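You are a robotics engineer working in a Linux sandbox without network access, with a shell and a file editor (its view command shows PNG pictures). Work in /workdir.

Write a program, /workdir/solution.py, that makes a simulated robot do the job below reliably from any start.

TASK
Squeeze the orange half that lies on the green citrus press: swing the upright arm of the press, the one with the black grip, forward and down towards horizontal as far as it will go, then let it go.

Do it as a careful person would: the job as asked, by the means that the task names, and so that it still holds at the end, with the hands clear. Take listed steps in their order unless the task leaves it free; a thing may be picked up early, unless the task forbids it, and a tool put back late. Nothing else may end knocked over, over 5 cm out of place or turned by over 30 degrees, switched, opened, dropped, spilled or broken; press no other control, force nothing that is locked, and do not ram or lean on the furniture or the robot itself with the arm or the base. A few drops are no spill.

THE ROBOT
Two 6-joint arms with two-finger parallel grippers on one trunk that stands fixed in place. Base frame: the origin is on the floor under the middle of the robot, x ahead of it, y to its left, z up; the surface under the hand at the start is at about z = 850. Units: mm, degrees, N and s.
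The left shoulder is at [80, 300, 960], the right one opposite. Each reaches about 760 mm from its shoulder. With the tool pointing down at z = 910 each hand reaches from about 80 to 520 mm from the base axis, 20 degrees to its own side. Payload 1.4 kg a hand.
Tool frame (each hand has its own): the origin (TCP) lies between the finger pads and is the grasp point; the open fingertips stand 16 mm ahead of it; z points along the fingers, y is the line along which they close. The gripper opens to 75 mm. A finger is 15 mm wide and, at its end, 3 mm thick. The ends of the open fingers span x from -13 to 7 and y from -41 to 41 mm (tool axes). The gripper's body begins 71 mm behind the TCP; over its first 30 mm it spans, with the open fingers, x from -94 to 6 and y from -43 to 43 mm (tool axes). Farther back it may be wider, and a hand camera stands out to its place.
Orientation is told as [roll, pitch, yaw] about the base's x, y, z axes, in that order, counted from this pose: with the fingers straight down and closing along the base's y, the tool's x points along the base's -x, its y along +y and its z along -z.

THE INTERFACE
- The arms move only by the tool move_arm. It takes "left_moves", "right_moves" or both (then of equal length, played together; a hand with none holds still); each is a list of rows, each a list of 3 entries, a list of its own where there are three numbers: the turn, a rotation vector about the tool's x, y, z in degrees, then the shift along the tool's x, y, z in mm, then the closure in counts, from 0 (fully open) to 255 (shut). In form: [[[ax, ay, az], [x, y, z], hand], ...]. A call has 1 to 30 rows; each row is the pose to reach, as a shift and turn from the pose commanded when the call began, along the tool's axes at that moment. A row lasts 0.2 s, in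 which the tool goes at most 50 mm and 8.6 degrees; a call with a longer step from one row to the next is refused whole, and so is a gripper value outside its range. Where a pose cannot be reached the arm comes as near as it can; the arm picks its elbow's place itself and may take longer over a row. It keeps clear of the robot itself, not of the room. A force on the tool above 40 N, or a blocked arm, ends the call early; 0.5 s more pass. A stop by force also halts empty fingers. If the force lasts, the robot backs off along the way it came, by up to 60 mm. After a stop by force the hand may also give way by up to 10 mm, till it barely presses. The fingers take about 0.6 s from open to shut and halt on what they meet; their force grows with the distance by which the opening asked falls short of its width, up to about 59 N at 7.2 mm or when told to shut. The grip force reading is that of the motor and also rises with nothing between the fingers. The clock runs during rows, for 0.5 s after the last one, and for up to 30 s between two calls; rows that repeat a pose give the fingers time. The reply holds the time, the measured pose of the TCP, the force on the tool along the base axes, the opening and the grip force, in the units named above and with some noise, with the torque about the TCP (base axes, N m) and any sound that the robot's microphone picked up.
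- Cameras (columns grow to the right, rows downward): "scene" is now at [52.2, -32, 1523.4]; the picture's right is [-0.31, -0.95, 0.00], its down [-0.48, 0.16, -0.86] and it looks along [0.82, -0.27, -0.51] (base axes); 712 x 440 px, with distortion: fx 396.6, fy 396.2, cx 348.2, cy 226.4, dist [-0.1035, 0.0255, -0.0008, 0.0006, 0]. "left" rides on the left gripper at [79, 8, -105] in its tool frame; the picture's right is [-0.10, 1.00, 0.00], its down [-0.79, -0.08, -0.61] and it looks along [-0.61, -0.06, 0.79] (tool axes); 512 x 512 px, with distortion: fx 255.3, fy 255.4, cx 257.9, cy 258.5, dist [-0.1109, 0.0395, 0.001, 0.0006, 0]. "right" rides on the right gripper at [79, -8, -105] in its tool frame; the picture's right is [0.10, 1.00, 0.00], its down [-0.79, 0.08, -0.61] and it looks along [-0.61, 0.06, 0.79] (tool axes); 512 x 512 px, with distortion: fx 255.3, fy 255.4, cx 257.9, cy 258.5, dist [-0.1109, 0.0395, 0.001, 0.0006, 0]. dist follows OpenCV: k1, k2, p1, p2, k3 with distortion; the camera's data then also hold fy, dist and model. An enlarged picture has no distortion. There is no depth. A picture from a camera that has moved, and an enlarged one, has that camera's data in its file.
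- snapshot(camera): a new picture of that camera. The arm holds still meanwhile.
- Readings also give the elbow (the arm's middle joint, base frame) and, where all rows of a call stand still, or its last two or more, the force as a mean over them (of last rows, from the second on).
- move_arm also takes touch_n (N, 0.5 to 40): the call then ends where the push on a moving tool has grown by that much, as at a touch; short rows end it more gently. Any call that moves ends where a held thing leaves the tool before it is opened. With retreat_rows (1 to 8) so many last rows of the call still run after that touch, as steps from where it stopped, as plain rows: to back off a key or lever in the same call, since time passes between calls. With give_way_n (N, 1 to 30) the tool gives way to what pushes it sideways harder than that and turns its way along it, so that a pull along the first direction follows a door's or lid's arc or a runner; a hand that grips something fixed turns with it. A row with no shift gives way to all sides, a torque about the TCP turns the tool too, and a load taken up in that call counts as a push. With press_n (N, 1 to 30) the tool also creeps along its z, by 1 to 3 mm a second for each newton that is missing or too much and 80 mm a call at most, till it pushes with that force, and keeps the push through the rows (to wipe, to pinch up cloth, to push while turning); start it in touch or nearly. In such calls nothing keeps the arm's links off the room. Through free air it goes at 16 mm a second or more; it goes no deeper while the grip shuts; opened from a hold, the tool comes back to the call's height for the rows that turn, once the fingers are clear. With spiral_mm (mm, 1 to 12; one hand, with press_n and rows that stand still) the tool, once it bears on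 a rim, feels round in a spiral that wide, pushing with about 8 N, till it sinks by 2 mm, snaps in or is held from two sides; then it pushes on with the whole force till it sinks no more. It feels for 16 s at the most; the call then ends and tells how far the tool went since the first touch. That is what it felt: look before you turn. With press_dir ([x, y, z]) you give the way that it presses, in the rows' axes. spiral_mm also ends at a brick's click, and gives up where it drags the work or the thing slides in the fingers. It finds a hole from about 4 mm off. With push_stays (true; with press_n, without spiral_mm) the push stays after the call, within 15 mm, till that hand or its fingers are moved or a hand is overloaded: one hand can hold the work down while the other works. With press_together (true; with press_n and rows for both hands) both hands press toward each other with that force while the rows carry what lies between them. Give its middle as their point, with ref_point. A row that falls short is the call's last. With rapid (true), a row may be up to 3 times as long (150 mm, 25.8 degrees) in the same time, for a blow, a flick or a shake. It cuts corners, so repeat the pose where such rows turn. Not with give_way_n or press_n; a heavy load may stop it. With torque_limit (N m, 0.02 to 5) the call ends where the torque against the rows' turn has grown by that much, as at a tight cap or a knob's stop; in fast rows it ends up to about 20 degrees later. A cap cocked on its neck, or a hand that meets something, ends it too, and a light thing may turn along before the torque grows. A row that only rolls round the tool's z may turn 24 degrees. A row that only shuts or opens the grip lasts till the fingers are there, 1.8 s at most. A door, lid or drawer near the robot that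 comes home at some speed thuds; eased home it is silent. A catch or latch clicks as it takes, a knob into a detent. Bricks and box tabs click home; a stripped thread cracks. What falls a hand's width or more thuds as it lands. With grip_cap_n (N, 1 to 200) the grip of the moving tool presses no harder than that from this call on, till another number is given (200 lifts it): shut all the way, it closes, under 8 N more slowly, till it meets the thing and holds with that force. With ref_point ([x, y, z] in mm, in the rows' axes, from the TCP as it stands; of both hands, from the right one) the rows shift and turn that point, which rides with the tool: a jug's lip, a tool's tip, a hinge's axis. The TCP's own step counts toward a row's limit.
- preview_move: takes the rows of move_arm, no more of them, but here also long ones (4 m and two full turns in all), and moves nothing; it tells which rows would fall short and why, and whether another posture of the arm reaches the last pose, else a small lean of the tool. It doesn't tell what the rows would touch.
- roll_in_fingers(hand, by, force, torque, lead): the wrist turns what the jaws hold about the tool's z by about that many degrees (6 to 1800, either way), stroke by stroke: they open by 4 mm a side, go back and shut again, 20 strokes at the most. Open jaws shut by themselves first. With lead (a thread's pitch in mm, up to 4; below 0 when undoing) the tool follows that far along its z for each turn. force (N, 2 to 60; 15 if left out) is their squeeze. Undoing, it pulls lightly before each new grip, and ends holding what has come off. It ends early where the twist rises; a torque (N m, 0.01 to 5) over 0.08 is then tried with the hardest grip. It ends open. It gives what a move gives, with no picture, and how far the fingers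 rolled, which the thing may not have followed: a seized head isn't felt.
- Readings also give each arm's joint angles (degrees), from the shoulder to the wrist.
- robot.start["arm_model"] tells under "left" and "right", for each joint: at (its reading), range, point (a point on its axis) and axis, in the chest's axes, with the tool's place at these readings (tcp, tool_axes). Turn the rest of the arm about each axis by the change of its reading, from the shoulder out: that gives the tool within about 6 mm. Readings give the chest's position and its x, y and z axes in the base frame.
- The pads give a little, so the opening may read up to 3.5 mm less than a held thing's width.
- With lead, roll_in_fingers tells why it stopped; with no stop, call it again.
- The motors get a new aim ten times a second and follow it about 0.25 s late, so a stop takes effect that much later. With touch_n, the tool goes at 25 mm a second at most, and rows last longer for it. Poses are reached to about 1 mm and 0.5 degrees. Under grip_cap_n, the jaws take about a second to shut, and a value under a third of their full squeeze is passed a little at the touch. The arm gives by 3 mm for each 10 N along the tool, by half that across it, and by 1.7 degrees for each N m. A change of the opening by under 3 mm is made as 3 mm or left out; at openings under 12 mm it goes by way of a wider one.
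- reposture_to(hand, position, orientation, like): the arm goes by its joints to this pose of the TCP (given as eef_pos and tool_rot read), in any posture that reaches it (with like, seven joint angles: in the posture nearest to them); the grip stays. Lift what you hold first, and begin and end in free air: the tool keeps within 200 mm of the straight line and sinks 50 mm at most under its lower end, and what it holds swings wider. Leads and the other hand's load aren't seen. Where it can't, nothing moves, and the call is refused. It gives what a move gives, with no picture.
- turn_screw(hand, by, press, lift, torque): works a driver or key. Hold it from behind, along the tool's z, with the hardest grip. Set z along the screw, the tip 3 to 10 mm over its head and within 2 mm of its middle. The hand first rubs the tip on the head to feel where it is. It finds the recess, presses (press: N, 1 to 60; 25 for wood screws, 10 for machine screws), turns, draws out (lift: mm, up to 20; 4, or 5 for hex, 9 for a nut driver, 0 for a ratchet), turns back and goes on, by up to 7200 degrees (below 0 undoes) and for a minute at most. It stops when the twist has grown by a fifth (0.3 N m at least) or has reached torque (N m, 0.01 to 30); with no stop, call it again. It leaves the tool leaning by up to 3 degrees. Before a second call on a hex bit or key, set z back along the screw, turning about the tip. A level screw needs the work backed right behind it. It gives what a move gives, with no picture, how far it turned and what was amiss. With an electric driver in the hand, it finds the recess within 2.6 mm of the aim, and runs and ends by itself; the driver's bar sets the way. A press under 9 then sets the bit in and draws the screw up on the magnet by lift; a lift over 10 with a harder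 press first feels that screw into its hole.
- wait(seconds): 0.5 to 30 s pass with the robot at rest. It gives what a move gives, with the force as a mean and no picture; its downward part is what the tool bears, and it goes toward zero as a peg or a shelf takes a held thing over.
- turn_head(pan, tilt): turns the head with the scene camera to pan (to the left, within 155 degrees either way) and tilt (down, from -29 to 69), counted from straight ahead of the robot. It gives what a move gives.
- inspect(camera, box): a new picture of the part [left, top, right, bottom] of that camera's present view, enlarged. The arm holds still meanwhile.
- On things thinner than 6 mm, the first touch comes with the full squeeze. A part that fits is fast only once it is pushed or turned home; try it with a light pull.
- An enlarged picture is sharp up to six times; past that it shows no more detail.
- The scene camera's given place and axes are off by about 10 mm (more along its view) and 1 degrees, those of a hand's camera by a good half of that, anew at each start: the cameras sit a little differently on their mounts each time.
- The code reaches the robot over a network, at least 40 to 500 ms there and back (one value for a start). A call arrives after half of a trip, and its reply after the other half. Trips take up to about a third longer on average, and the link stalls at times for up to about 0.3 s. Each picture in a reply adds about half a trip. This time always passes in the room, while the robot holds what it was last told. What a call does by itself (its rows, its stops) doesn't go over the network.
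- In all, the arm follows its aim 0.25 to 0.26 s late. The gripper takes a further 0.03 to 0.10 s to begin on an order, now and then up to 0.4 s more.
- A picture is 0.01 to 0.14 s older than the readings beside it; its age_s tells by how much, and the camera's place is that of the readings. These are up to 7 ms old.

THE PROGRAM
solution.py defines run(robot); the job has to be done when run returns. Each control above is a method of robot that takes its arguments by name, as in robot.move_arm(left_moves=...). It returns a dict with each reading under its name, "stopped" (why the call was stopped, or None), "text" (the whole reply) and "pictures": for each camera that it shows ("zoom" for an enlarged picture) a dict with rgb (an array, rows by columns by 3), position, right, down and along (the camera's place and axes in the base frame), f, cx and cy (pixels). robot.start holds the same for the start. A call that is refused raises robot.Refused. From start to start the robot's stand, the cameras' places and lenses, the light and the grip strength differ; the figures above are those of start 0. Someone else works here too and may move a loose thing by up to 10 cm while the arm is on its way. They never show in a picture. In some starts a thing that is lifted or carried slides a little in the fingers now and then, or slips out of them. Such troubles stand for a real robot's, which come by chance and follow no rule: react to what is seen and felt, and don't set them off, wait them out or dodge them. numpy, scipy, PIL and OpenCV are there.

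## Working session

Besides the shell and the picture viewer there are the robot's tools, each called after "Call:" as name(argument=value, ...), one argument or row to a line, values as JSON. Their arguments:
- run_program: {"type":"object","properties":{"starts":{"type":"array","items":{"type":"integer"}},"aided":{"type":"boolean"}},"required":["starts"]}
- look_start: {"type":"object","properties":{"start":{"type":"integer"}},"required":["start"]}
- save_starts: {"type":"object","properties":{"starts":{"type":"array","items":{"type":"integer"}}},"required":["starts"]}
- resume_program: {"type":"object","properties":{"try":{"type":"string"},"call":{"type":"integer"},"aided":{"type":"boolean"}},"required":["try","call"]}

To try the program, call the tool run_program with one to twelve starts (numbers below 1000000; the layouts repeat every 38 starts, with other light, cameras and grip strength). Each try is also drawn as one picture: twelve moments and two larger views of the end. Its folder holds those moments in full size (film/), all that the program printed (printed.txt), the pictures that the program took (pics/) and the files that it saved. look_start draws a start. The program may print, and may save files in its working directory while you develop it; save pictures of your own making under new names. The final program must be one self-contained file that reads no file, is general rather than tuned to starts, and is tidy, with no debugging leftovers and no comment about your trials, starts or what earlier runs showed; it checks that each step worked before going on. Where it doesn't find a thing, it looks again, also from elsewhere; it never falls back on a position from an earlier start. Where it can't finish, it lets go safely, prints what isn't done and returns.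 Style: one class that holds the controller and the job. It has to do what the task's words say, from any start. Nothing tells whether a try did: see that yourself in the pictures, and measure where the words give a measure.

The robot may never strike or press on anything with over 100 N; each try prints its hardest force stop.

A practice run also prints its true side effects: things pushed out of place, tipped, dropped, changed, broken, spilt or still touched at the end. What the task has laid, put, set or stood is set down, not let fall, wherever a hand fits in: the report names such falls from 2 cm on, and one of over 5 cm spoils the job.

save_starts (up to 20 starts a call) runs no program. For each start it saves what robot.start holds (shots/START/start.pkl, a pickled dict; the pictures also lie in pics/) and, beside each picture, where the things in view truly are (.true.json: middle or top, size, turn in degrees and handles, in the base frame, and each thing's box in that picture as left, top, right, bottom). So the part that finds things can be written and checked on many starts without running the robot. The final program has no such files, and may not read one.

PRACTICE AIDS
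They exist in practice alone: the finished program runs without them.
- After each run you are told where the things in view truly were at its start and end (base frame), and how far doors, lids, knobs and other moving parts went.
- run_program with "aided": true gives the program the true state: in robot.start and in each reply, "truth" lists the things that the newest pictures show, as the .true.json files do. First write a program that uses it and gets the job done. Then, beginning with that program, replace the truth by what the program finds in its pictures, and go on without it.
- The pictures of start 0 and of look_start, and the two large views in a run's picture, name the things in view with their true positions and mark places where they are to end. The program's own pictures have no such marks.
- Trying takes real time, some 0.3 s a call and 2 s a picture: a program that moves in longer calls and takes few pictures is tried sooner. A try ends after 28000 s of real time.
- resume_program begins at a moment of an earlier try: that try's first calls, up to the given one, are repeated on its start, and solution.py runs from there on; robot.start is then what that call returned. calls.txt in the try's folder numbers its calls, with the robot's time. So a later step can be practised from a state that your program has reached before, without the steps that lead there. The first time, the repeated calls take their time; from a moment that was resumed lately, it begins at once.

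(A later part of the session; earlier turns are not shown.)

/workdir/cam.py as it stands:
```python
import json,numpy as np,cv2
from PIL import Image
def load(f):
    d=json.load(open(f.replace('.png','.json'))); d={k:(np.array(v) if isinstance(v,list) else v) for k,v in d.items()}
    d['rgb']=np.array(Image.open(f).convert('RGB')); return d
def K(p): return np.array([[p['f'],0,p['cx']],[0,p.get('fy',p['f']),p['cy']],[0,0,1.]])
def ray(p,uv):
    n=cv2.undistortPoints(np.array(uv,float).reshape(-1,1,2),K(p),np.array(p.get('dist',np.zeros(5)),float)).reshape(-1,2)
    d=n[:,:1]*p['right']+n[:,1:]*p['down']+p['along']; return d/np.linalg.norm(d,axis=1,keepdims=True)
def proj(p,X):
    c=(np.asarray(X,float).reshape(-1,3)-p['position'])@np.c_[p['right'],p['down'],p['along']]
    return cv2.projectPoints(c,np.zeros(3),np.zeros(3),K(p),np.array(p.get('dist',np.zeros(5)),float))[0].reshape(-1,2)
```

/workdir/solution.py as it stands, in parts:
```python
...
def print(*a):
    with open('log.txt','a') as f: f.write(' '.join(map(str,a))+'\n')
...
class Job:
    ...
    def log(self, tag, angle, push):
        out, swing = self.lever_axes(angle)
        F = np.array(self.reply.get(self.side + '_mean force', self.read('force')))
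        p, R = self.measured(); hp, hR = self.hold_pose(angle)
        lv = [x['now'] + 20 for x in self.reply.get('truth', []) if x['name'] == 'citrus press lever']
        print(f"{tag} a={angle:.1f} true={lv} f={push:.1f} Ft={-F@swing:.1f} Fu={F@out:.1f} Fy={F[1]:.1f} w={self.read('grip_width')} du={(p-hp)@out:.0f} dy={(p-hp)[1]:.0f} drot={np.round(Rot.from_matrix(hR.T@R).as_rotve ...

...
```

View /workdir/v.png

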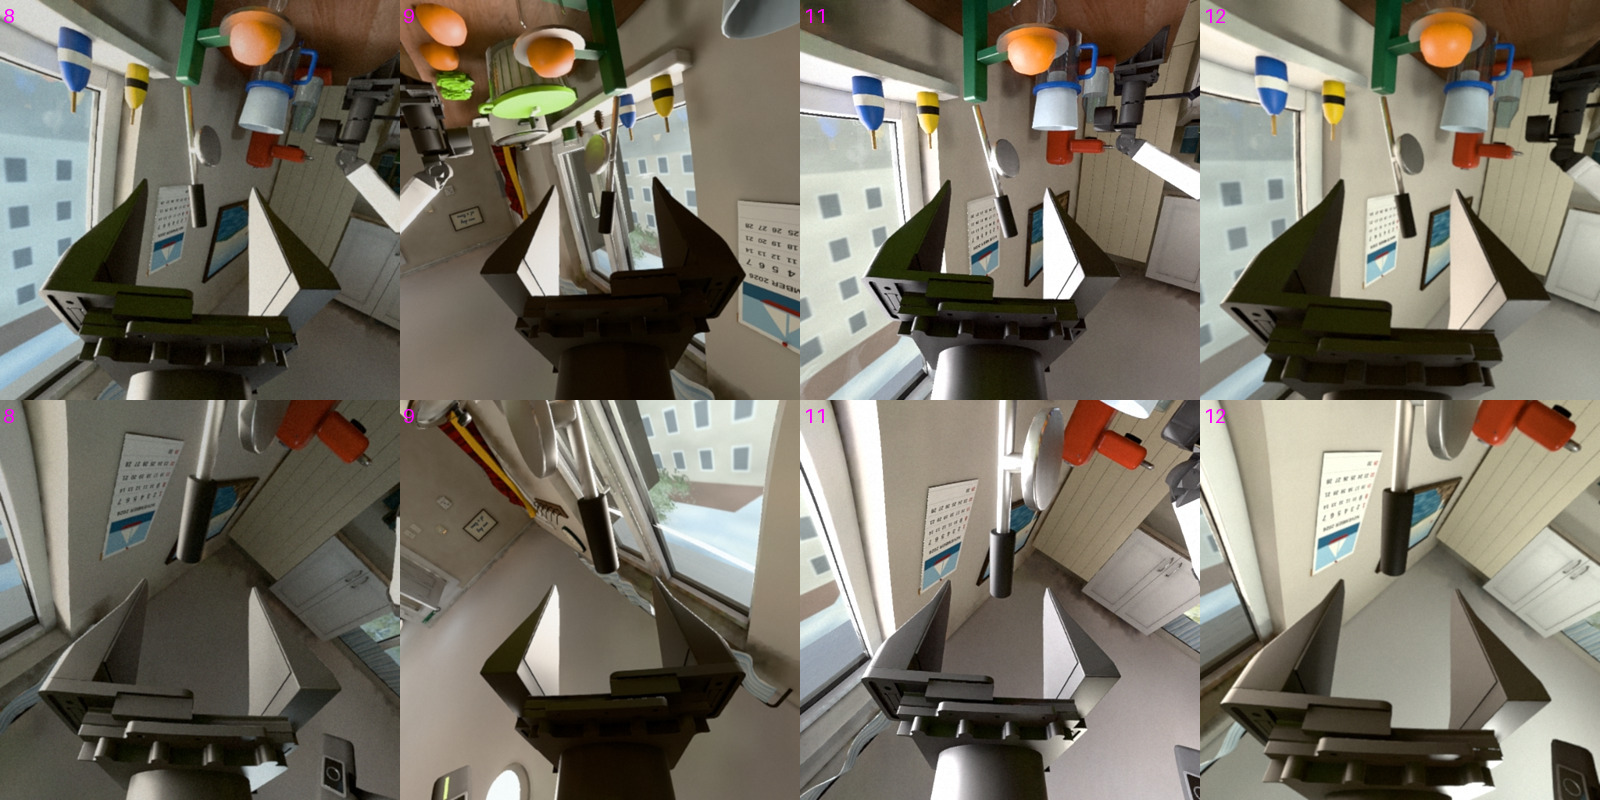

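```bash
cd /workdir; cat > ov.py <<'E'
import glob,json
from cam import *
from PIL import ImageDraw
def truth(s):
    th=json.load(open(f'shots/{s%38}/pics/000_scene.true.json'))['things']
    return np.array([t for t in th if t['name']=='citrus press lever'][0]['pivot'])
if __name__=='__main__':
  M=Image.new('RGB',(400*4,400*3))
  u=np.array([-np.sin(np.radians(20)),0,np.cos(np.radians(20))])
  for k,s in enumerate((8,9,11,2)):
    piv=truth(s)
    fs=sorted(f for f in glob.glob(f'runs/007_start{s}/pics/*.png') if 'scene' not in f and '000_' not in f)
    for j,f in enumerate(fs):
        p=load(f); im=p['rgb'].copy()
        for X in (piv,piv+180*u,piv+260*u,piv+[-117,0,-38]):
            cv2.circle(im,tuple(np.round(proj(p,X)[0]).astype(int)),4,(255,0,0),-1)
        im=Image.fromarray(im).resize((400,400)); ImageDraw.Draw(im).text((3,3),str(s),fill=(255,0,255),font_size=20); M.paste(im,(400*k,400*j))
    print(s,p['position'],p['along'],p['f'],p['cx'],p['cy'])
  M.save('v.png')
E
python3 ov.py
```

```text
8 [ 501.8 -233.3 1170. ] [0.0819 0.6887 0.7204] 255.3 257.9 258.5
9 [ 547.8  207.5 1170.4] [ 0.0812 -0.6867  0.7224] 255.3 257.9 258.5
11 [ 552.3 -233.2 1170.1] [0.0861 0.6892 0.7195] 255.3 257.9 258.5
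2 [ 501.2 -183.5 1172.9] [0.0845 0.6874 0.7214] 255.3 257.9 258.5
```

View /workdir/v.png

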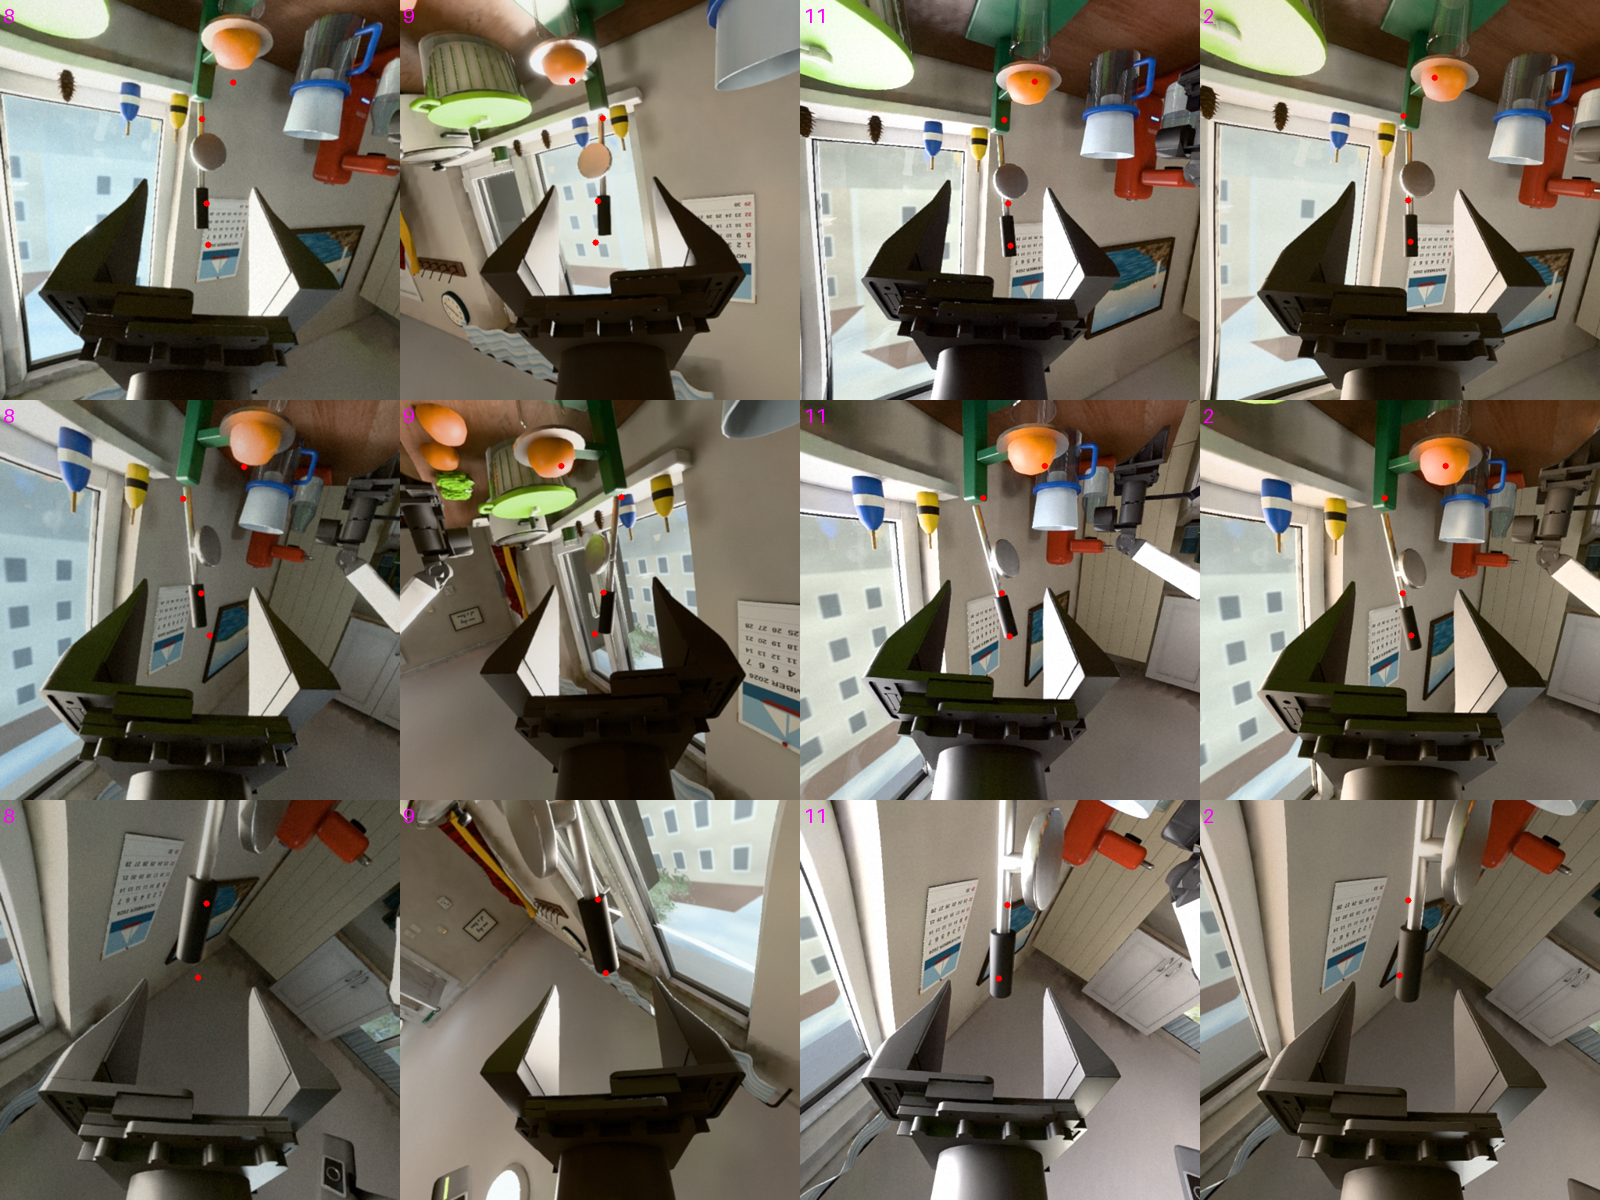

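```bash
cd /workdir
cat > vis.py <<'E'
import cv2
import numpy as np
from scipy.ndimage import map_coordinates
from scipy.optimize import minimize
from scipy.spatial.transform import Rotation as Rot

UP = np.array([0.0, 0.0, 1.0])
COUNTER_Z = 850.0
HINGE_HEIGHT = 224.0
REST_ANGLE = 20.0
GRIP_MIDDLE, GRIP_LENGTH, GRIP_RADIUS = 220.0, 80.0, 14.0

def unit(v):
    return v / np.linalg.norm(v)

def frame(z, x):
    z = unit(z)
    x = unit(x - z * (x @ z))
    return np.c_[x, np.cross(z, x), z]

def grid(*axes):
    return np.stack(np.meshgrid(*axes, indexing="ij"), -1).reshape(-1, len(axes)).astype(float)

def rings(centre, axis, profile):
    axes = frame(axis, np.array([0.0, 1.0, 0.0]))
    turn = np.linspace(0, 2 * np.pi, 24, endpoint=False)
    circle = np.c_[np.cos(turn), np.sin(turn)] @ axes[:, :2].T
    return np.vstack([centre + height * axes[:, 2] + radius * circle for height, radius in profile])

LEAN = np.array([-np.sin(np.radians(REST_ANGLE)), 0.0, np.cos(np.radians(REST_ANGLE))])
GRIP = rings(np.zeros(3), LEAN, [(-GRIP_LENGTH / 2, GRIP_RADIUS), (GRIP_LENGTH / 2, GRIP_RADIUS)])
PRESS = [
    ("green", grid([-207, 33], [-85, 85], [-224, -210])),
    ("green", grid([-18, 18], [-15, 15], [-110, -9])),
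    ("orange", rings(np.array([-117.0, 0, -74]), UP, [(0, 37), (14, 34), (26, 26), (34, 14)])),
    ("dark", GRIP + GRIP_MIDDLE * LEAN),
]

def colour_cues(rgb):
    image = cv2.GaussianBlur(rgb.astype(np.float32), (0, 0), 0.8)
    r, g, b = image.transpose(2, 0, 1)
    log_r, log_g, log_b = np.log(image + 10).transpose(2, 0, 1)
    return {
        "green": np.clip(np.minimum(log_g - log_r, 2 * (log_g - log_b)) / 0.2, -0.5, 2.5),
        "orange": np.clip(np.minimum(r - b, 2.5 * (g - b)) / 50, 0, 3.5),
        "dark": -np.log(image.mean(2) + 10) / 0.6,
    }

def sample(picture, cue, points):
    local = (points - picture["position"]) @ np.c_[picture["right"], picture["down"], picture["along"]]
    depth = np.maximum(local[..., 2], 1.0)
    x, y = local[..., 0] / depth, local[..., 1] / depth
    k1, k2, p1, p2, k3 = picture.get("dist", np.zeros(5))
    r2 = x * x + y * y
    gain = 1 + r2 * (k1 + r2 * (k2 + r2 * k3))
    column = picture["cx"] + picture["f"] * (x * gain + 2 * p1 * x * y + p2 * (r2 + 2 * x * x))
    row = picture["cy"] + picture.get("fy", picture["f"]) * (y * gain + 2 * p2 * x * y + p1 * (r2 + 2 * y * y))
    return map_coordinates(picture[cue], [row, column], order=1, cval=np.nan)

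def outline(vertices, eye, count=40):
    axes = frame(vertices.mean(0) - eye, UP)
    local = (vertices - eye) @ axes
    flat = 1000 * local[:, :2] / local[:, 2:]
    hull = cv2.convexHull(flat.astype(np.float32), returnPoints=False).ravel()
    ahead = np.roll(hull, -1)
    edges = flat[ahead] - flat[hull]
    lengths = np.linalg.norm(edges, axis=1)
    ends = np.cumsum(lengths)
    spots = (np.arange(count) + 0.5) * ends[-1] / count
    k = np.searchsorted(ends, spots)
    left = ((ends[k] - spots) / lengths[k])[:, None]
    points = left * vertices[hull[k]] + (1 - left) * vertices[ahead[k]]
    normals = np.c_[edges[k, 1], -edges[k, 0]] / lengths[k, None] @ axes[:, :2].T
    return points, normals

def match(picture, parts, places, turn, band):
    middle = places.mean(0)
    scores = []
    for cue, vertices in parts:
        points, normals = outline(vertices @ turn.T + middle, picture["position"])
        points = points + (places - middle)[:, None]
        step = sample(picture, cue, points - band * normals) - sample(picture, cue, points + band * normals)
        scores.append(np.tanh(np.nan_to_num(step)).mean(1))
    return np.array(scores)

def refine(picture, parts, place, turn, slack, bands):
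    def pose(x):
        return place + x[:3], Rot.from_rotvec(x[3:] / 2, degrees=True).as_matrix() @ turn
    def cost(x, band):
        p, R = pose(x)
        return 0.01 * np.sum((x / slack) ** 2) - match(picture, parts, p[None], R, band).mean()
    x = np.zeros(6)
    for band in bands:
        simplex = np.vstack([x, x + 1.5 * band * np.eye(6)])
        x = minimize(cost, x, (band,), "Nelder-Mead", options=dict(initial_simplex=simplex, xatol=0.1, fatol=1e-4, maxfev=400)).x
    p, R = pose(x)
    return p, R, match(picture, parts, p[None], R, bands[0])[:, 0]

def find_press(picture):
    best = (-1.0,)
    for y in range(-500, 501, 200):
        places = grid(np.arange(400, 900, 10), np.arange(y - 100, y + 100, 8), [COUNTER_Z + HINGE_HEIGHT])
        for yaw in range(-42, 43, 7):
            turn = Rot.from_euler("z", yaw, degrees=True).as_matrix()
            score = match(picture, PRESS, places, turn, 10).mean(0)
            if score.max() > best[0]:
                best = score.max(), places[score.argmax()], turn
    return refine(picture, PRESS, best[1], best[2], np.array([100, 100, 12, 2, 2, 50]), (7, 4)) + (best[0],)

def find_grip(picture, expected, turn, reach):
    parts = [("dark", GRIP)]
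    span = np.arange(-reach, reach + 1, 4)
    places = expected + grid(span, span, span)
    score = match(picture, parts, places, turn, 5)[0]
    return refine(picture, parts, places[score.argmax()], turn, np.array([50, 50, 50, 8, 8, 8]), (4, 2, 1.2)) + (score.max(),)
E
cat > tv.py <<'E'
import glob,pickle,time,re,sys
from vis import *
from cam import load,proj
from ov import truth
np.set_printoptions(precision=2,suppress=True,linewidth=200)
fs=[(s,f'shots/{s}/pics/000_scene.png') for s in range(0,40)] if sys.argv[1]=='a' else [(int(re.search(r'start(\d+)',f)[1]),f) for f in sorted(glob.glob('runs/007*/pics/*scene.png')) if '000_' not in f]
for s,f in fs:
    p=load(f); p.update(colour_cues(p['rgb'])); t=time.time()
    P,R,sc,c=find_press(p)
    print(s,f[-13:-10],np.round(P-truth(s)),np.round(Rot.from_matrix(R).as_rotvec(degrees=True),1),sc,round(c,2),round(time.time()-t,1))
E
(python3 tv.py a > a.txt &  python3 tv.py b > b.txt; wait); cat a.txt b.txt
```

```text
0 000 [ 4. -0.  0.] [-0.7  0.2  1.1] [0.4  0.83 0.94 0.98] 0.78 1.7
1 000 [-9. -8. -7.] [-0.4  0.1  0.3] [0.46 0.9  0.99 0.97] 0.83 1.8
2 000 [ 3. -1.  3.] [0.3 0.3 0.4] [0.36 0.86 0.88 0.97] 0.79 1.8
3 000 [-9. -1. -3.] [ 0.1  0.  -0.1] [0.67 0.85 0.89 0.93] 0.87 1.8
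4 000 [  5. -12.  -5.] [-0.2  0.3  0.5] [0.73 0.94 0.98 0.97] 0.9 1.7
5 000 [-1. 16. -5.] [0.  0.4 0.8] [0.76 0.97 0.98 1.  ] 0.93 1.9
6 000 [ 1. 14. -5.] [0.1 0.  1.4] [0.74 0.9  0.98 0.97] 0.9 1.9
7 000 [  1.   0. -11.] [ 0.4 -0.4 -0.8] [0.33 0.69 0.83 0.92] 0.72 1.8
8 000 [ -6.  -8. -13.] [ 0.1 -0.2 -0.6] [0.51 0.76 0.78 0.85] 0.71 2.1
9 000 [4. 9. 9.] [ 0.1 -0.1 -0.6] [0.54 0.72 0.85 0.74] 0.76 2.0
10 000 [  1. -26.  -5.] [-1.4  0.1  0.7] [0.68 0.83 0.98 0.97] 0.84 1.9
11 000 [  1. -10.  -3.] [-0.4 -0.1  0.4] [0.22 0.87 0.88 0.92] 0.75 1.8
12 000 [  6.  -0. -11.] [0.6 0.1 0.1] [0.66 0.85 0.95 0.98] 0.84 1.9
13 000 [  7.  12. -13.] [ 0.4 -0.1 -0.3] [0.79 0.91 0.98 0.97] 0.89 1.9
14 000 [ 1. -7.  1.] [-0.2  0.2  0.3] [0.51 0.89 0.98 0.99] 0.83 1.9
15 000 [-4. -5. -1.] [-0.2  0.3 -0.3] [0.47 0.95 0.97 0.99] 0.86 1.8
16 000 [ 4. -2. -2.] [-0.3  0.2  0.1] [0.65 0.82 0.84 0.97] 0.83 1.9
17 000 [ 17. -13.   6.] [-0.1 -0.2 -0.3] [0.78 0.84 0.97 0.98] 0.89 1.8
18 000 [-7. 25. -0.] [0.5 0.4 0.5] [0.7  0.93 0.87 0.98] 0.87 1.7
19 000 [-6. -0.  2.] [0.6 0.4 0.2] [0.42 0.86 0.99 0.98] 0.82 1.8
20 000 [-10.  -5.   0.] [0.8 0.7 0.6] [0.7  0.94 0.92 0.94] 0.88 1.8
21 000 [ 6.  9. 12.] [0.4 0.2 0.8] [0.8  0.8  0.99 1.  ] 0.9 1.8
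22 000 [ 2. -6. -1.] [ 0.2  0.2 -0.1] [0.77 0.93 0.99 0.99] 0.92 1.8
23 000 [-7. 10. -4.] [ 0.5 -0.2  0.5] [0.43 0.86 0.99 0.98] 0.82 1.8
24 000 [-4. 27.  2.] [0.6 0.4 1.8] [0.73 0.87 0.96 0.99] 0.88 1.9
25 000 [-24.  20. -10.] [-0.2  0.   1.7] [0.36 0.83 0.96 0.97] 0.79 1.8
26 000 [-17.  -2.  -0.] [-0.6  0.5  0.2] [0.81 0.96 0.98 0.98] 0.93 1.8
27 000 [ 7. -7.  5.] [ 0.   0.  -0.1] [0.68 0.81 0.94 0.97] 0.86 1.9
28 000 [-18.   3.  -3.] [ 0.   0.4 -0.4] [0.74 0.91 0.98 0.99] 0.91 1.8
29 000 [ 7. 14. -8.] [0.2 0.1 0.7] [0.55 0.95 0.98 0.99] 0.86 1.8
30 000 [16. -2.  2.] [ 0.4  0.1 -0.3] [0.59 0.66 0.79 0.85] 0.79 2.0
31 000 [19. 14.  2.] [-0.2  0.1  1.6] [0.36 0.83 0.92 0.92] 0.77 1.8
32 000 [ 11.   4. -14.] [ 0.7 -0.1  0.9] [0.69 0.83 0.89 0.9 ] 0.79 2.0
33 000 [-5. -1. -6.] [0.1 0.3 0.1] [0.74 0.9  0.98 0.97] 0.9 1.9
34 000 [18.  3. -5.] [ 0.5 -0.4  0.1] [0.61 0.73 0.9  0.88] 0.79 1.8
35 000 [ 7. 30. -1.] [0.4 0.2 0.8] [0.77 0.9  0.99 0.99] 0.91 1.8
36 000 [27.  7.  6.] [-0.4 -0.3  1.3] [0.64 0.8  0.9  0.89] 0.82 1.8
37 000 [  1.  -1. -10.] [-0.7  0.1  0.5] [0.76 0.92 0.97 0.98] 0.89 1.8
38 000 [25. 11. -6.] [ 0.2 -0.4  0.6] [0.73 0.86 0.92 0.99] 0.88 1.9
39 000 [1. 1. 6.] [-0.4  0.2  0.4] [0.69 0.84 0.97 0.98] 0.87 1.9
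11 002 [ 1. -8. -2.] [-0.5 -0.  -0.2] [0.59 0.82 0.88 0.92] 0.83 1.7
11 012 [ 1. -8. -2.] [-0.4  0.  -0.2] [0.59 0.82 0.88 0.92] 0.83 1.8
11 043 [ 1. -8. -2.] [-0.4 -0.  -0.1] [0.59 0.82 0.88 0.92] 0.83 1.7
12 002 [  6.  -2. -10.] [0.6 0.2 0.1] [0.73 0.85 0.95 0.98] 0.87 1.8
12 013 [  6.  -2. -10.] [0.6 0.2 0. ] [0.73 0.85 0.95 0.98] 0.87 1.9
12 045 [  6.  -1. -10.] [0.7 0.  0.3] [0.72 0.86 0.95 0.98] 0.87 1.9
13 002 [ 12.  11. -13.] [0.5 0.  0.2] [0.79 0.94 0.98 1.  ] 0.91 1.8
13 012 [ 12.  11. -13.] [0.5 0.1 0.2] [0.79 0.94 0.98 1.  ] 0.91 1.7
13 045 [ 12.  11. -13.] [0.6 0.1 0.2] [0.8  0.94 0.98 0.99] 0.91 1.6
15 002 [ 0. -6. -1.] [-0.5  0.4 -0.2] [0.77 0.93 0.96 0.99] 0.92 1.7
15 013 [ 0. -6. -1.] [-0.5  0.3 -0.3] [0.77 0.93 0.96 0.99] 0.92 1.8
15 046 [-0. -5. -1.] [-0.5  0.3 -0.2] [0.77 0.92 0.96 0.99] 0.92 1.7
2 002 [ 5. -1.  4.] [0.2 0.3 0. ] [0.63 0.84 0.88 0.97] 0.86 1.8
2 013 [ 4. -1.  4.] [0.2 0.1 0.2] [0.63 0.84 0.88 0.97] 0.86 1.6
2 046 [ 4. -1.  5.] [ 0.2  0.1 -0. ] [0.63 0.85 0.88 0.97] 0.86 1.8
3 002 [-6.  0. -3.] [ 0.   0.  -0.2] [0.68 0.83 0.89 0.94] 0.85 1.7
3 013 [-6.  0. -2.] [ 0.  -0.  -0.2] [0.67 0.84 0.89 0.93] 0.85 1.8
3 045 [-6.  0. -2.] [-0.   0.  -0.2] [0.67 0.84 0.89 0.93] 0.85 1.7
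5 002 [-2. 16. -5.] [0.  0.4 0.8] [0.77 0.96 0.98 1.  ] 0.93 1.7
5 013 [-2. 16. -5.] [0.  0.4 0.8] [0.77 0.96 0.98 1.  ] 0.93 1.7
5 045 [-2. 16. -5.] [0.  0.4 0.8] [0.77 0.96 0.98 1.  ] 0.93 1.8
7 002 [  2.  -1. -11.] [ 0.5 -0.6 -0.5] [0.58 0.69 0.83 0.91] 0.75 1.7
7 013 [  2.  -1. -10.] [ 0.6 -0.7 -0.6] [0.59 0.71 0.83 0.91] 0.76 1.8
7 045 [  2.  -1. -10.] [ 0.5 -0.7 -0.6] [0.59 0.71 0.83 0.91] 0.76 1.8
8 002 [ -6.  -8. -12.] [-0.1 -0.3 -0.8] [0.5  0.76 0.77 0.85] 0.72 1.7
8 013 [ -6.  -8. -12.] [-0.1 -0.2 -0.6] [0.51 0.76 0.77 0.85] 0.72 1.8
8 049 [ -5.  -8. -11.] [-0.1 -0.4 -1. ] [0.5  0.77 0.78 0.85] 0.72 1.8
9 002 [26. 11.  1.] [ 0.1 -0.1 -0.4] [0.21 0.69 0.8  0.85] 0.76 1.9
9 013 [26. 12.  1.] [ 0.1 -0.1 -0.2] [0.23 0.69 0.8  0.85] 0.76 1.9
9 049 [ 6. 10. 12.] [ 0.1 -0.1 -0.4] [0.57 0.68 0.83 0.72] 0.77 2.0
```

```bash
cd /workdir && ls && cat solution.py && cat vis.py
```

```text
a.txt
b.txt
base.py
cam.py
dev.py
kin.py
m0.png
m16.png
m24.png
m32.png
m8.png
mont.py
opt.py
opt2.py
ov.py
pics
runs
shots
solution.py
start0
summ.py
tv.py
v.png
vis.py
import numpy as np
def print(*a):
    with open('log.txt','a') as f: f.write(' '.join(map(str,a))+'\n')
from scipy.optimize import least_squares
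from scipy.spatial.transform import Rotation as Rot

UP = np.array([0.0, 0.0, 1.0])
JOINTS = [0, 1, 3, 4, 5, 6]
STIFFNESS = np.array([80.0, 80.0, 80.0, 10.0, 10.0, 10.0])
REST = 20.0
HOLD_RADIUS = 222.0
HOLD_DEPTH = 10.0

def unit(v):
    return v / np.linalg.norm(v)

def aim(z, x):
    z = unit(z); x = unit(x - z * (x @ z))
    return np.c_[x, np.cross(z, x), z]

class Job:
    def __init__(self, robot):
        self.robot = robot; self.reply = robot.start; self.closure = 0

    def choose_arm(self, side):
        self.side = side
        self.inward = 1.0 if side == "right" else -1.0
        start = self.robot.start
        m = start["arm_model"][side]
        chest = np.array(start["chest position"])
        self.home = np.array(m["at"])[JOINTS]
        self.limits = np.array(m["range"])[JOINTS].T
        self.points = np.array(m["point"])[JOINTS] + chest
        self.axes = np.array([unit(a) for a in np.array(m["axis"])[JOINTS]])
        self.tool = np.array(m["tcp"]) + chest, Rot.from_matrix(np.array(m["tool_axes"]).T).as_matrix()
        self.command = self.measured()

    def read(self, name):
        return np.array(self.reply[f"{self.side}_{name}"])

    def measured(self):
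        turn = Rot.from_euler("xyz", self.read("tool_rot"), degrees=True).as_matrix()
        return self.read("eef_pos"), turn @ np.diag([-1.0, 1.0, -1.0])

    def forward(self, q):
        R, t, points, axes = np.eye(3), np.zeros(3), [], []
        turns = Rot.from_rotvec(self.axes * np.radians(q - self.home)[:, None]).as_matrix()
        for point, axis, turn in zip(self.points, self.axes, turns):
            points.append(R @ point + t); axes.append(R @ axis)
            t = t + R @ (point - turn @ point); R = R @ turn
        p = R @ self.tool[0] + t
        return p, R @ self.tool[1], np.cross(axes, p - np.array(points))

    def inverse(self, pose, seed):
        def miss(q):
            p, R, _ = self.forward(q)
            return np.r_[p - pose[0], 200 * Rot.from_matrix(R @ pose[1].T).as_rotvec()]
        low, high = self.limits
        fit = least_squares(miss, np.clip(seed, low + 1, high - 1), bounds=(low, high))
        return fit.x, np.linalg.norm(fit.fun)

    def play(self, poses, **options):
        for i in range(0, len(poses), 30):
            part = poses[i:i + 30]
            p0, R0 = self.command
            rows = [[Rot.from_matrix(R0.T @ R).as_rotvec(degrees=True).tolist(), (R0.T @ (p - p0)).tolist(), self.closure] for p, R in part]
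            self.reply = self.robot.move_arm(**{self.side + "_moves": rows}, **options)
            if "short" in self.reply["text"]: print("SHORT", [l for l in self.reply["text"].split("\n") if "short" in l])
            if self.reply["stopped"]:
                print("STOP", self.reply["stopped"])
                self.command = self.measured()
                return False
            self.command = part[-1]
        return True

    def move(self, pose, step=30.0, turn=6.0, rest=0, **options):
        (p0, R0), (p1, R1) = self.command, pose
        twist = Rot.from_matrix(R0.T @ R1).as_rotvec()
        n = int(np.ceil(max(0.1, np.linalg.norm(p1 - p0) / step, np.degrees(np.linalg.norm(twist)) / turn)))
        poses = [(p0 + (p1 - p0) * s, R0 @ Rot.from_rotvec(twist * s).as_matrix()) for s in np.arange(1, n + 1) / n]
        return self.play(poses + [pose] * rest, **options)

    def lever_axes(self, angle):
        a = np.radians(angle)
        return -np.sin(a) * self.back + np.cos(a) * UP, -np.cos(a) * self.back - np.sin(a) * UP

    def hold_pose(self, angle):
        out, swing = self.lever_axes(angle)
        across = self.inward * np.cross(UP, self.back)
        az = np.radians(np.interp(angle, [20, 55, 90], [60, 72, 90]))
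        el = np.radians(np.interp(angle, [20, 55, 90], [-3, 12, 20]))
        z = np.cos(el) * (np.sin(az) * across - np.cos(az) * swing) - np.sin(el) * out
        return self.pivot + HOLD_RADIUS * out + HOLD_DEPTH * z, aim(z, -out)

    def lever_angle(self):
        p, R = self.measured()
        arm = p - HOLD_DEPTH * R[:, 2] - self.pivot
        return np.degrees(np.arctan2(-arm @ self.back, arm @ UP))

    def pushing_pose(self, angle, push):
        q, miss = self.inverse(self.hold_pose(angle), self.read("joint angles")[JOINTS])
        torque = self.forward(q)[2] @ self.lever_axes(angle)[1] / 1000
        give = torque / STIFFNESS
        q = np.clip(q + np.degrees(push * give), self.limits[0] + 2, self.limits[1] - 2)
        return self.forward(q)[:2], 1000 * torque @ give

    def view(self, back, side, up, az, el):
        across = self.inward * np.cross(UP, self.back)
        a, e = np.radians([az, el])
        z = np.cos(e) * (np.cos(a) * self.back + np.sin(a) * across) + np.sin(e) * UP
        return self.pivot - back * self.back - side * across + up * UP, aim(z, -UP)

    def log(self, tag, angle, push):
        out, swing = self.lever_axes(angle)
        F = np.array(self.reply.get(self.side + '_mean force', self.read('force')))
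        p, R = self.measured(); hp, hR = self.hold_pose(angle)
        lv = [x['now'] + 20 for x in self.reply.get('truth', []) if x['name'] == 'citrus press lever']
        print(f"{tag} a={angle:.1f} true={lv} f={push:.1f} Ft={-F@swing:.1f} Fu={F@out:.1f} Fy={F[1]:.1f} w={self.read('grip_width')} du={(p-hp)@out:.0f} dy={(p-hp)[1]:.0f} drot={np.round(Rot.from_matrix(hR.T@R).as_rotvec(degrees=True))} lead={np.linalg.norm(p-self.command[0]):.0f}", [l for l in self.reply['text'].split('\n') if 'sound' in l or 'hear' in l])

    def run(self):
        robot = self.robot
        self.pivot = np.array([t for t in robot.start['truth'] if t['name'] == 'citrus press lever'][0]['pivot'])
        self.back = np.array([1.0, 0, 0])
        self.choose_arm('right' if self.pivot[1] < 0 else 'left')
        robot.turn_head(pan=0, tilt=36); robot.snapshot(camera='scene')
        p, R = self.command
        self.move((np.array([300, p[1], p[2] + 100]), R))
        self.move((np.array([350, p[1], 1170.]), aim(np.array([1, 0, -.55]), -UP)))
        self.move(self.view(290, 110, 125, 20, -27), rest=2); robot.snapshot(camera=self.side)
        self.move(self.view(195, 190, 125, 52, -23), rest=2); robot.snapshot(camera=self.side)
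        p, R = self.hold_pose(REST)
        self.move((p - 100 * R[:, 2], R), rest=2); robot.snapshot(camera=self.side); robot.snapshot(camera='scene')
        self.move((p, R), step=15, rest=2)
        self.log('at', self.lever_angle(), 0)
        self.closure = 255
        self.play([self.command] * 4, grip_cap_n=20)
        angle, push = self.lever_angle(), 0.0
        self.log('shut', angle, 0)
        history = []
        for _ in range(40):
            goal = angle + (10 if angle < 74 else 5)
            pose, give = self.pushing_pose(goal, push)
            if not self.move(pose, step=12, turn=3, rest=3): break
            angle = self.lever_angle()
            force = -self.read("mean force") @ self.lever_axes(angle)[1]
            history.append((angle, force, push))
            self.log(f'down c={give:.1f}', angle, push)
            firm = [h for h in history if force - h[1] > 8 and angle - h[0] < 0.7 * (force - h[1])]
            if force > 32 or (angle > 78 and firm):
                push = firm[-1][2]
                break
            push += min(4, np.radians(goal - angle) * HOLD_RADIUS / give)
        for _ in range(20):
            goal = max(REST, angle - 13)
            pose, give = self.pushing_pose(goal, push)
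            if not self.move(pose, step=15, turn=3, rest=3): break
            angle = self.lever_angle()
            push = max(0, push + np.radians(goal - angle) * HOLD_RADIUS / give)
            self.log('up', angle, push)
            if goal == REST: break
        self.move(self.hold_pose(REST), step=10, rest=2)
        self.log('top', self.lever_angle(), 0)
        self.closure = 0
        self.play([self.command] * 4)
        p, R = self.command
        self.move((p - 100 * R[:, 2], R), step=20)
        robot.snapshot(camera='scene')

def run(robot):
    Job(robot).run()
import cv2
import numpy as np
from scipy.ndimage import map_coordinates
from scipy.optimize import minimize
from scipy.spatial.transform import Rotation as Rot

UP = np.array([0.0, 0.0, 1.0])
COUNTER_Z = 850.0
HINGE_HEIGHT = 224.0
REST_ANGLE = 20.0
GRIP_MIDDLE, GRIP_LENGTH, GRIP_RADIUS = 220.0, 80.0, 14.0

def unit(v):
    return v / np.linalg.norm(v)

def frame(z, x):
    z = unit(z)
    x = unit(x - z * (x @ z))
    return np.c_[x, np.cross(z, x), z]

def grid(*axes):
    return np.stack(np.meshgrid(*axes, indexing="ij"), -1).reshape(-1, len(axes)).astype(float)

def rings(centre, axis, profile):
    axes = frame(axis, np.array([0.0, 1.0, 0.0]))
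    turn = np.linspace(0, 2 * np.pi, 24, endpoint=False)
    circle = np.c_[np.cos(turn), np.sin(turn)] @ axes[:, :2].T
    return np.vstack([centre + height * axes[:, 2] + radius * circle for height, radius in profile])

LEAN = np.array([-np.sin(np.radians(REST_ANGLE)), 0.0, np.cos(np.radians(REST_ANGLE))])
GRIP = rings(np.zeros(3), LEAN, [(-GRIP_LENGTH / 2, GRIP_RADIUS), (GRIP_LENGTH / 2, GRIP_RADIUS)])
PRESS = [
    ("green", grid([-207, 33], [-85, 85], [-224, -210])),
    ("green", grid([-18, 18], [-15, 15], [-110, -9])),
    ("orange", rings(np.array([-117.0, 0, -74]), UP, [(0, 37), (14, 34), (26, 26), (34, 14)])),
    ("dark", GRIP + GRIP_MIDDLE * LEAN),
]

def colour_cues(rgb):
    image = cv2.GaussianBlur(rgb.astype(np.float32), (0, 0), 0.8)
    r, g, b = image.transpose(2, 0, 1)
    log_r, log_g, log_b = np.log(image + 10).transpose(2, 0, 1)
    return {
        "green": np.clip(np.minimum(log_g - log_r, 2 * (log_g - log_b)) / 0.2, -0.5, 2.5),
        "orange": np.clip(np.minimum(r - b, 2.5 * (g - b)) / 50, 0, 3.5),
        "dark": -np.log(image.mean(2) + 10) / 0.6,
    }

def sample(picture, cue, points):
    local = (points - picture["position"]) @ np.c_[picture["right"], picture["down"], picture["along"]]
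    depth = np.maximum(local[..., 2], 1.0)
    x, y = local[..., 0] / depth, local[..., 1] / depth
    k1, k2, p1, p2, k3 = picture.get("dist", np.zeros(5))
    r2 = x * x + y * y
    gain = 1 + r2 * (k1 + r2 * (k2 + r2 * k3))
    column = picture["cx"] + picture["f"] * (x * gain + 2 * p1 * x * y + p2 * (r2 + 2 * x * x))
    row = picture["cy"] + picture.get("fy", picture["f"]) * (y * gain + 2 * p2 * x * y + p1 * (r2 + 2 * y * y))
    return map_coordinates(picture[cue], [row, column], order=1, cval=np.nan)

def outline(vertices, eye, count=40):
    axes = frame(vertices.mean(0) - eye, UP)
    local = (vertices - eye) @ axes
    flat = 1000 * local[:, :2] / local[:, 2:]
    hull = cv2.convexHull(flat.astype(np.float32), returnPoints=False).ravel()
    ahead = np.roll(hull, -1)
    edges = flat[ahead] - flat[hull]
    lengths = np.linalg.norm(edges, axis=1)
    ends = np.cumsum(lengths)
    spots = (np.arange(count) + 0.5) * ends[-1] / count
    k = np.searchsorted(ends, spots)
    left = ((ends[k] - spots) / lengths[k])[:, None]
    points = left * vertices[hull[k]] + (1 - left) * vertices[ahead[k]]
    normals = np.c_[edges[k, 1], -edges[k, 0]] / lengths[k, None] @ axes[:, :2].T
    return points, normals

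def match(picture, parts, places, turn, band):
    middle = places.mean(0)
    scores = []
    for cue, vertices in parts:
        points, normals = outline(vertices @ turn.T + middle, picture["position"])
        points = points + (places - middle)[:, None]
        step = sample(picture, cue, points - band * normals) - sample(picture, cue, points + band * normals)
        scores.append(np.tanh(np.nan_to_num(step)).mean(1))
    return np.array(scores)

def refine(picture, parts, place, turn, slack, bands):
    def pose(x):
        return place + x[:3], Rot.from_rotvec(x[3:] / 2, degrees=True).as_matrix() @ turn
    def cost(x, band):
        p, R = pose(x)
        return 0.01 * np.sum((x / slack) ** 2) - match(picture, parts, p[None], R, band).mean()
    x = np.zeros(6)
    for band in bands:
        simplex = np.vstack([x, x + 1.5 * band * np.eye(6)])
        x = minimize(cost, x, (band,), "Nelder-Mead", options=dict(initial_simplex=simplex, xatol=0.1, fatol=1e-4, maxfev=400)).x
    p, R = pose(x)
    return p, R, match(picture, parts, p[None], R, bands[0])[:, 0]

def find_press(picture):
    best = (-1.0,)
    for y in range(-500, 501, 200):
        places = grid(np.arange(400, 900, 10), np.arange(y - 100, y + 100, 8), [COUNTER_Z + HINGE_HEIGHT])
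        for yaw in range(-42, 43, 7):
            turn = Rot.from_euler("z", yaw, degrees=True).as_matrix()
            score = match(picture, PRESS, places, turn, 10).mean(0)
            if score.max() > best[0]:
                best = score.max(), places[score.argmax()], turn
    return refine(picture, PRESS, best[1], best[2], np.array([100, 100, 12, 2, 2, 50]), (7, 4)) + (best[0],)

def find_grip(picture, expected, turn, reach):
    parts = [("dark", GRIP)]
    span = np.arange(-reach, reach + 1, 4)
    places = expected + grid(span, span, span)
    score = match(picture, parts, places, turn, 5)[0]
    return refine(picture, parts, places[score.argmax()], turn, np.array([50, 50, 50, 8, 8, 8]), (4, 2, 1.2)) + (score.max(),)
```

```bash
cd /workdir; cat cam.py; cat ov.py; cat tv.py; ls runs; ls runs/007_start*/pics | head -50
```

```text
import json,numpy as np,cv2
from PIL import Image
def load(f):
    d=json.load(open(f.replace('.png','.json'))); d={k:(np.array(v) if isinstance(v,list) else v) for k,v in d.items()}
    d['rgb']=np.array(Image.open(f).convert('RGB')); return d
def K(p): return np.array([[p['f'],0,p['cx']],[0,p.get('fy',p['f']),p['cy']],[0,0,1.]])
def ray(p,uv):
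    n=cv2.undistortPoints(np.array(uv,float).reshape(-1,1,2),K(p),np.array(p.get('dist',np.zeros(5)),float)).reshape(-1,2)
    d=n[:,:1]*p['right']+n[:,1:]*p['down']+p['along']; return d/np.linalg.norm(d,axis=1,keepdims=True)
def proj(p,X):
    c=(np.asarray(X,float).reshape(-1,3)-p['position'])@np.c_[p['right'],p['down'],p['along']]
    return cv2.projectPoints(c,np.zeros(3),np.zeros(3),K(p),np.array(p.get('dist',np.zeros(5)),float))[0].reshape(-1,2)
import glob,json
from cam import *
from PIL import ImageDraw
def truth(s):
    th=json.load(open(f'shots/{s%38}/pics/000_scene.true.json'))['things']
    return np.array([t for t in th if t['name']=='citrus press lever'][0]['pivot'])
if __name__=='__main__':
  M=Image.new('RGB',(400*4,400*3))
  u=np.array([-np.sin(np.radians(20)),0,np.cos(np.radians(20))])
  for k,s in enumerate((8,9,11,2)):
    piv=truth(s)
    fs=sorted(f for f in glob.glob(f'runs/007_start{s}/pics/*.png') if 'scene' not in f and '000_' not in f)
    for j,f in enumerate(fs):
        p=load(f); im=p['rgb'].copy()
        for X in (piv,piv+180*u,piv+260*u,piv+[-117,0,-38]):
            cv2.circle(im,tuple(np.round(proj(p,X)[0]).astype(int)),4,(255,0,0),-1)
        im=Image.fromarray(im).resize((400,400)); ImageDraw.Draw(im).text((3,3),str(s),fill=(255,0,255),font_size=20); M.paste(im,(400*k,400*j))
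    print(s,p['position'],p['along'],p['f'],p['cx'],p['cy'])
  M.save('v.png')
import glob,pickle,time,re,sys
from vis import *
from cam import load,proj
from ov import truth
np.set_printoptions(precision=2,suppress=True,linewidth=200)
fs=[(s,f'shots/{s}/pics/000_scene.png') for s in range(0,40)] if sys.argv[1]=='a' else [(int(re.search(r'start(\d+)',f)[1]),f) for f in sorted(glob.glob('runs/007*/pics/*scene.png')) if '000_' not in f]
for s,f in fs:
    p=load(f); p.update(colour_cues(p['rgb'])); t=time.time()
    P,R,sc,c=find_press(p)
    print(s,f[-13:-10],np.round(P-truth(s)),np.round(Rot.from_matrix(R).as_rotvec(degrees=True),1),sc,round(c,2),round(time.time()-t,1))
003_start0
004_start0
005_start0
006_start0
006_start1
007_start11
007_start12
007_start13
007_start15
007_start2
007_start3
007_start5
007_start7
007_start8
007_start9
runs/007_start11/pics:
000_left.json
000_left.png
000_right.json
000_right.png
000_scene.json
000_scene.png
002_scene.json
002_scene.png
007_right.json
007_right.png
009_right.json
009_right.png
011_right.json
011_right.png
012_scene.json
012_scene.png
043_scene.json
043_scene.png

runs/007_start12/pics:
000_left.json
000_left.png
000_right.json
000_right.png
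000_scene.json
000_scene.png
002_scene.json
002_scene.png
007_right.json
007_right.png
010_right.json
010_right.png
012_right.json
012_right.png
013_scene.json
013_scene.png
045_scene.json
045_scene.png

runs/007_start13/pics:
000_left.json
000_left.png
000_right.json
000_right.png
000_scene.json
000_scene.png
002_scene.json
002_scene.png
007_left.json
```

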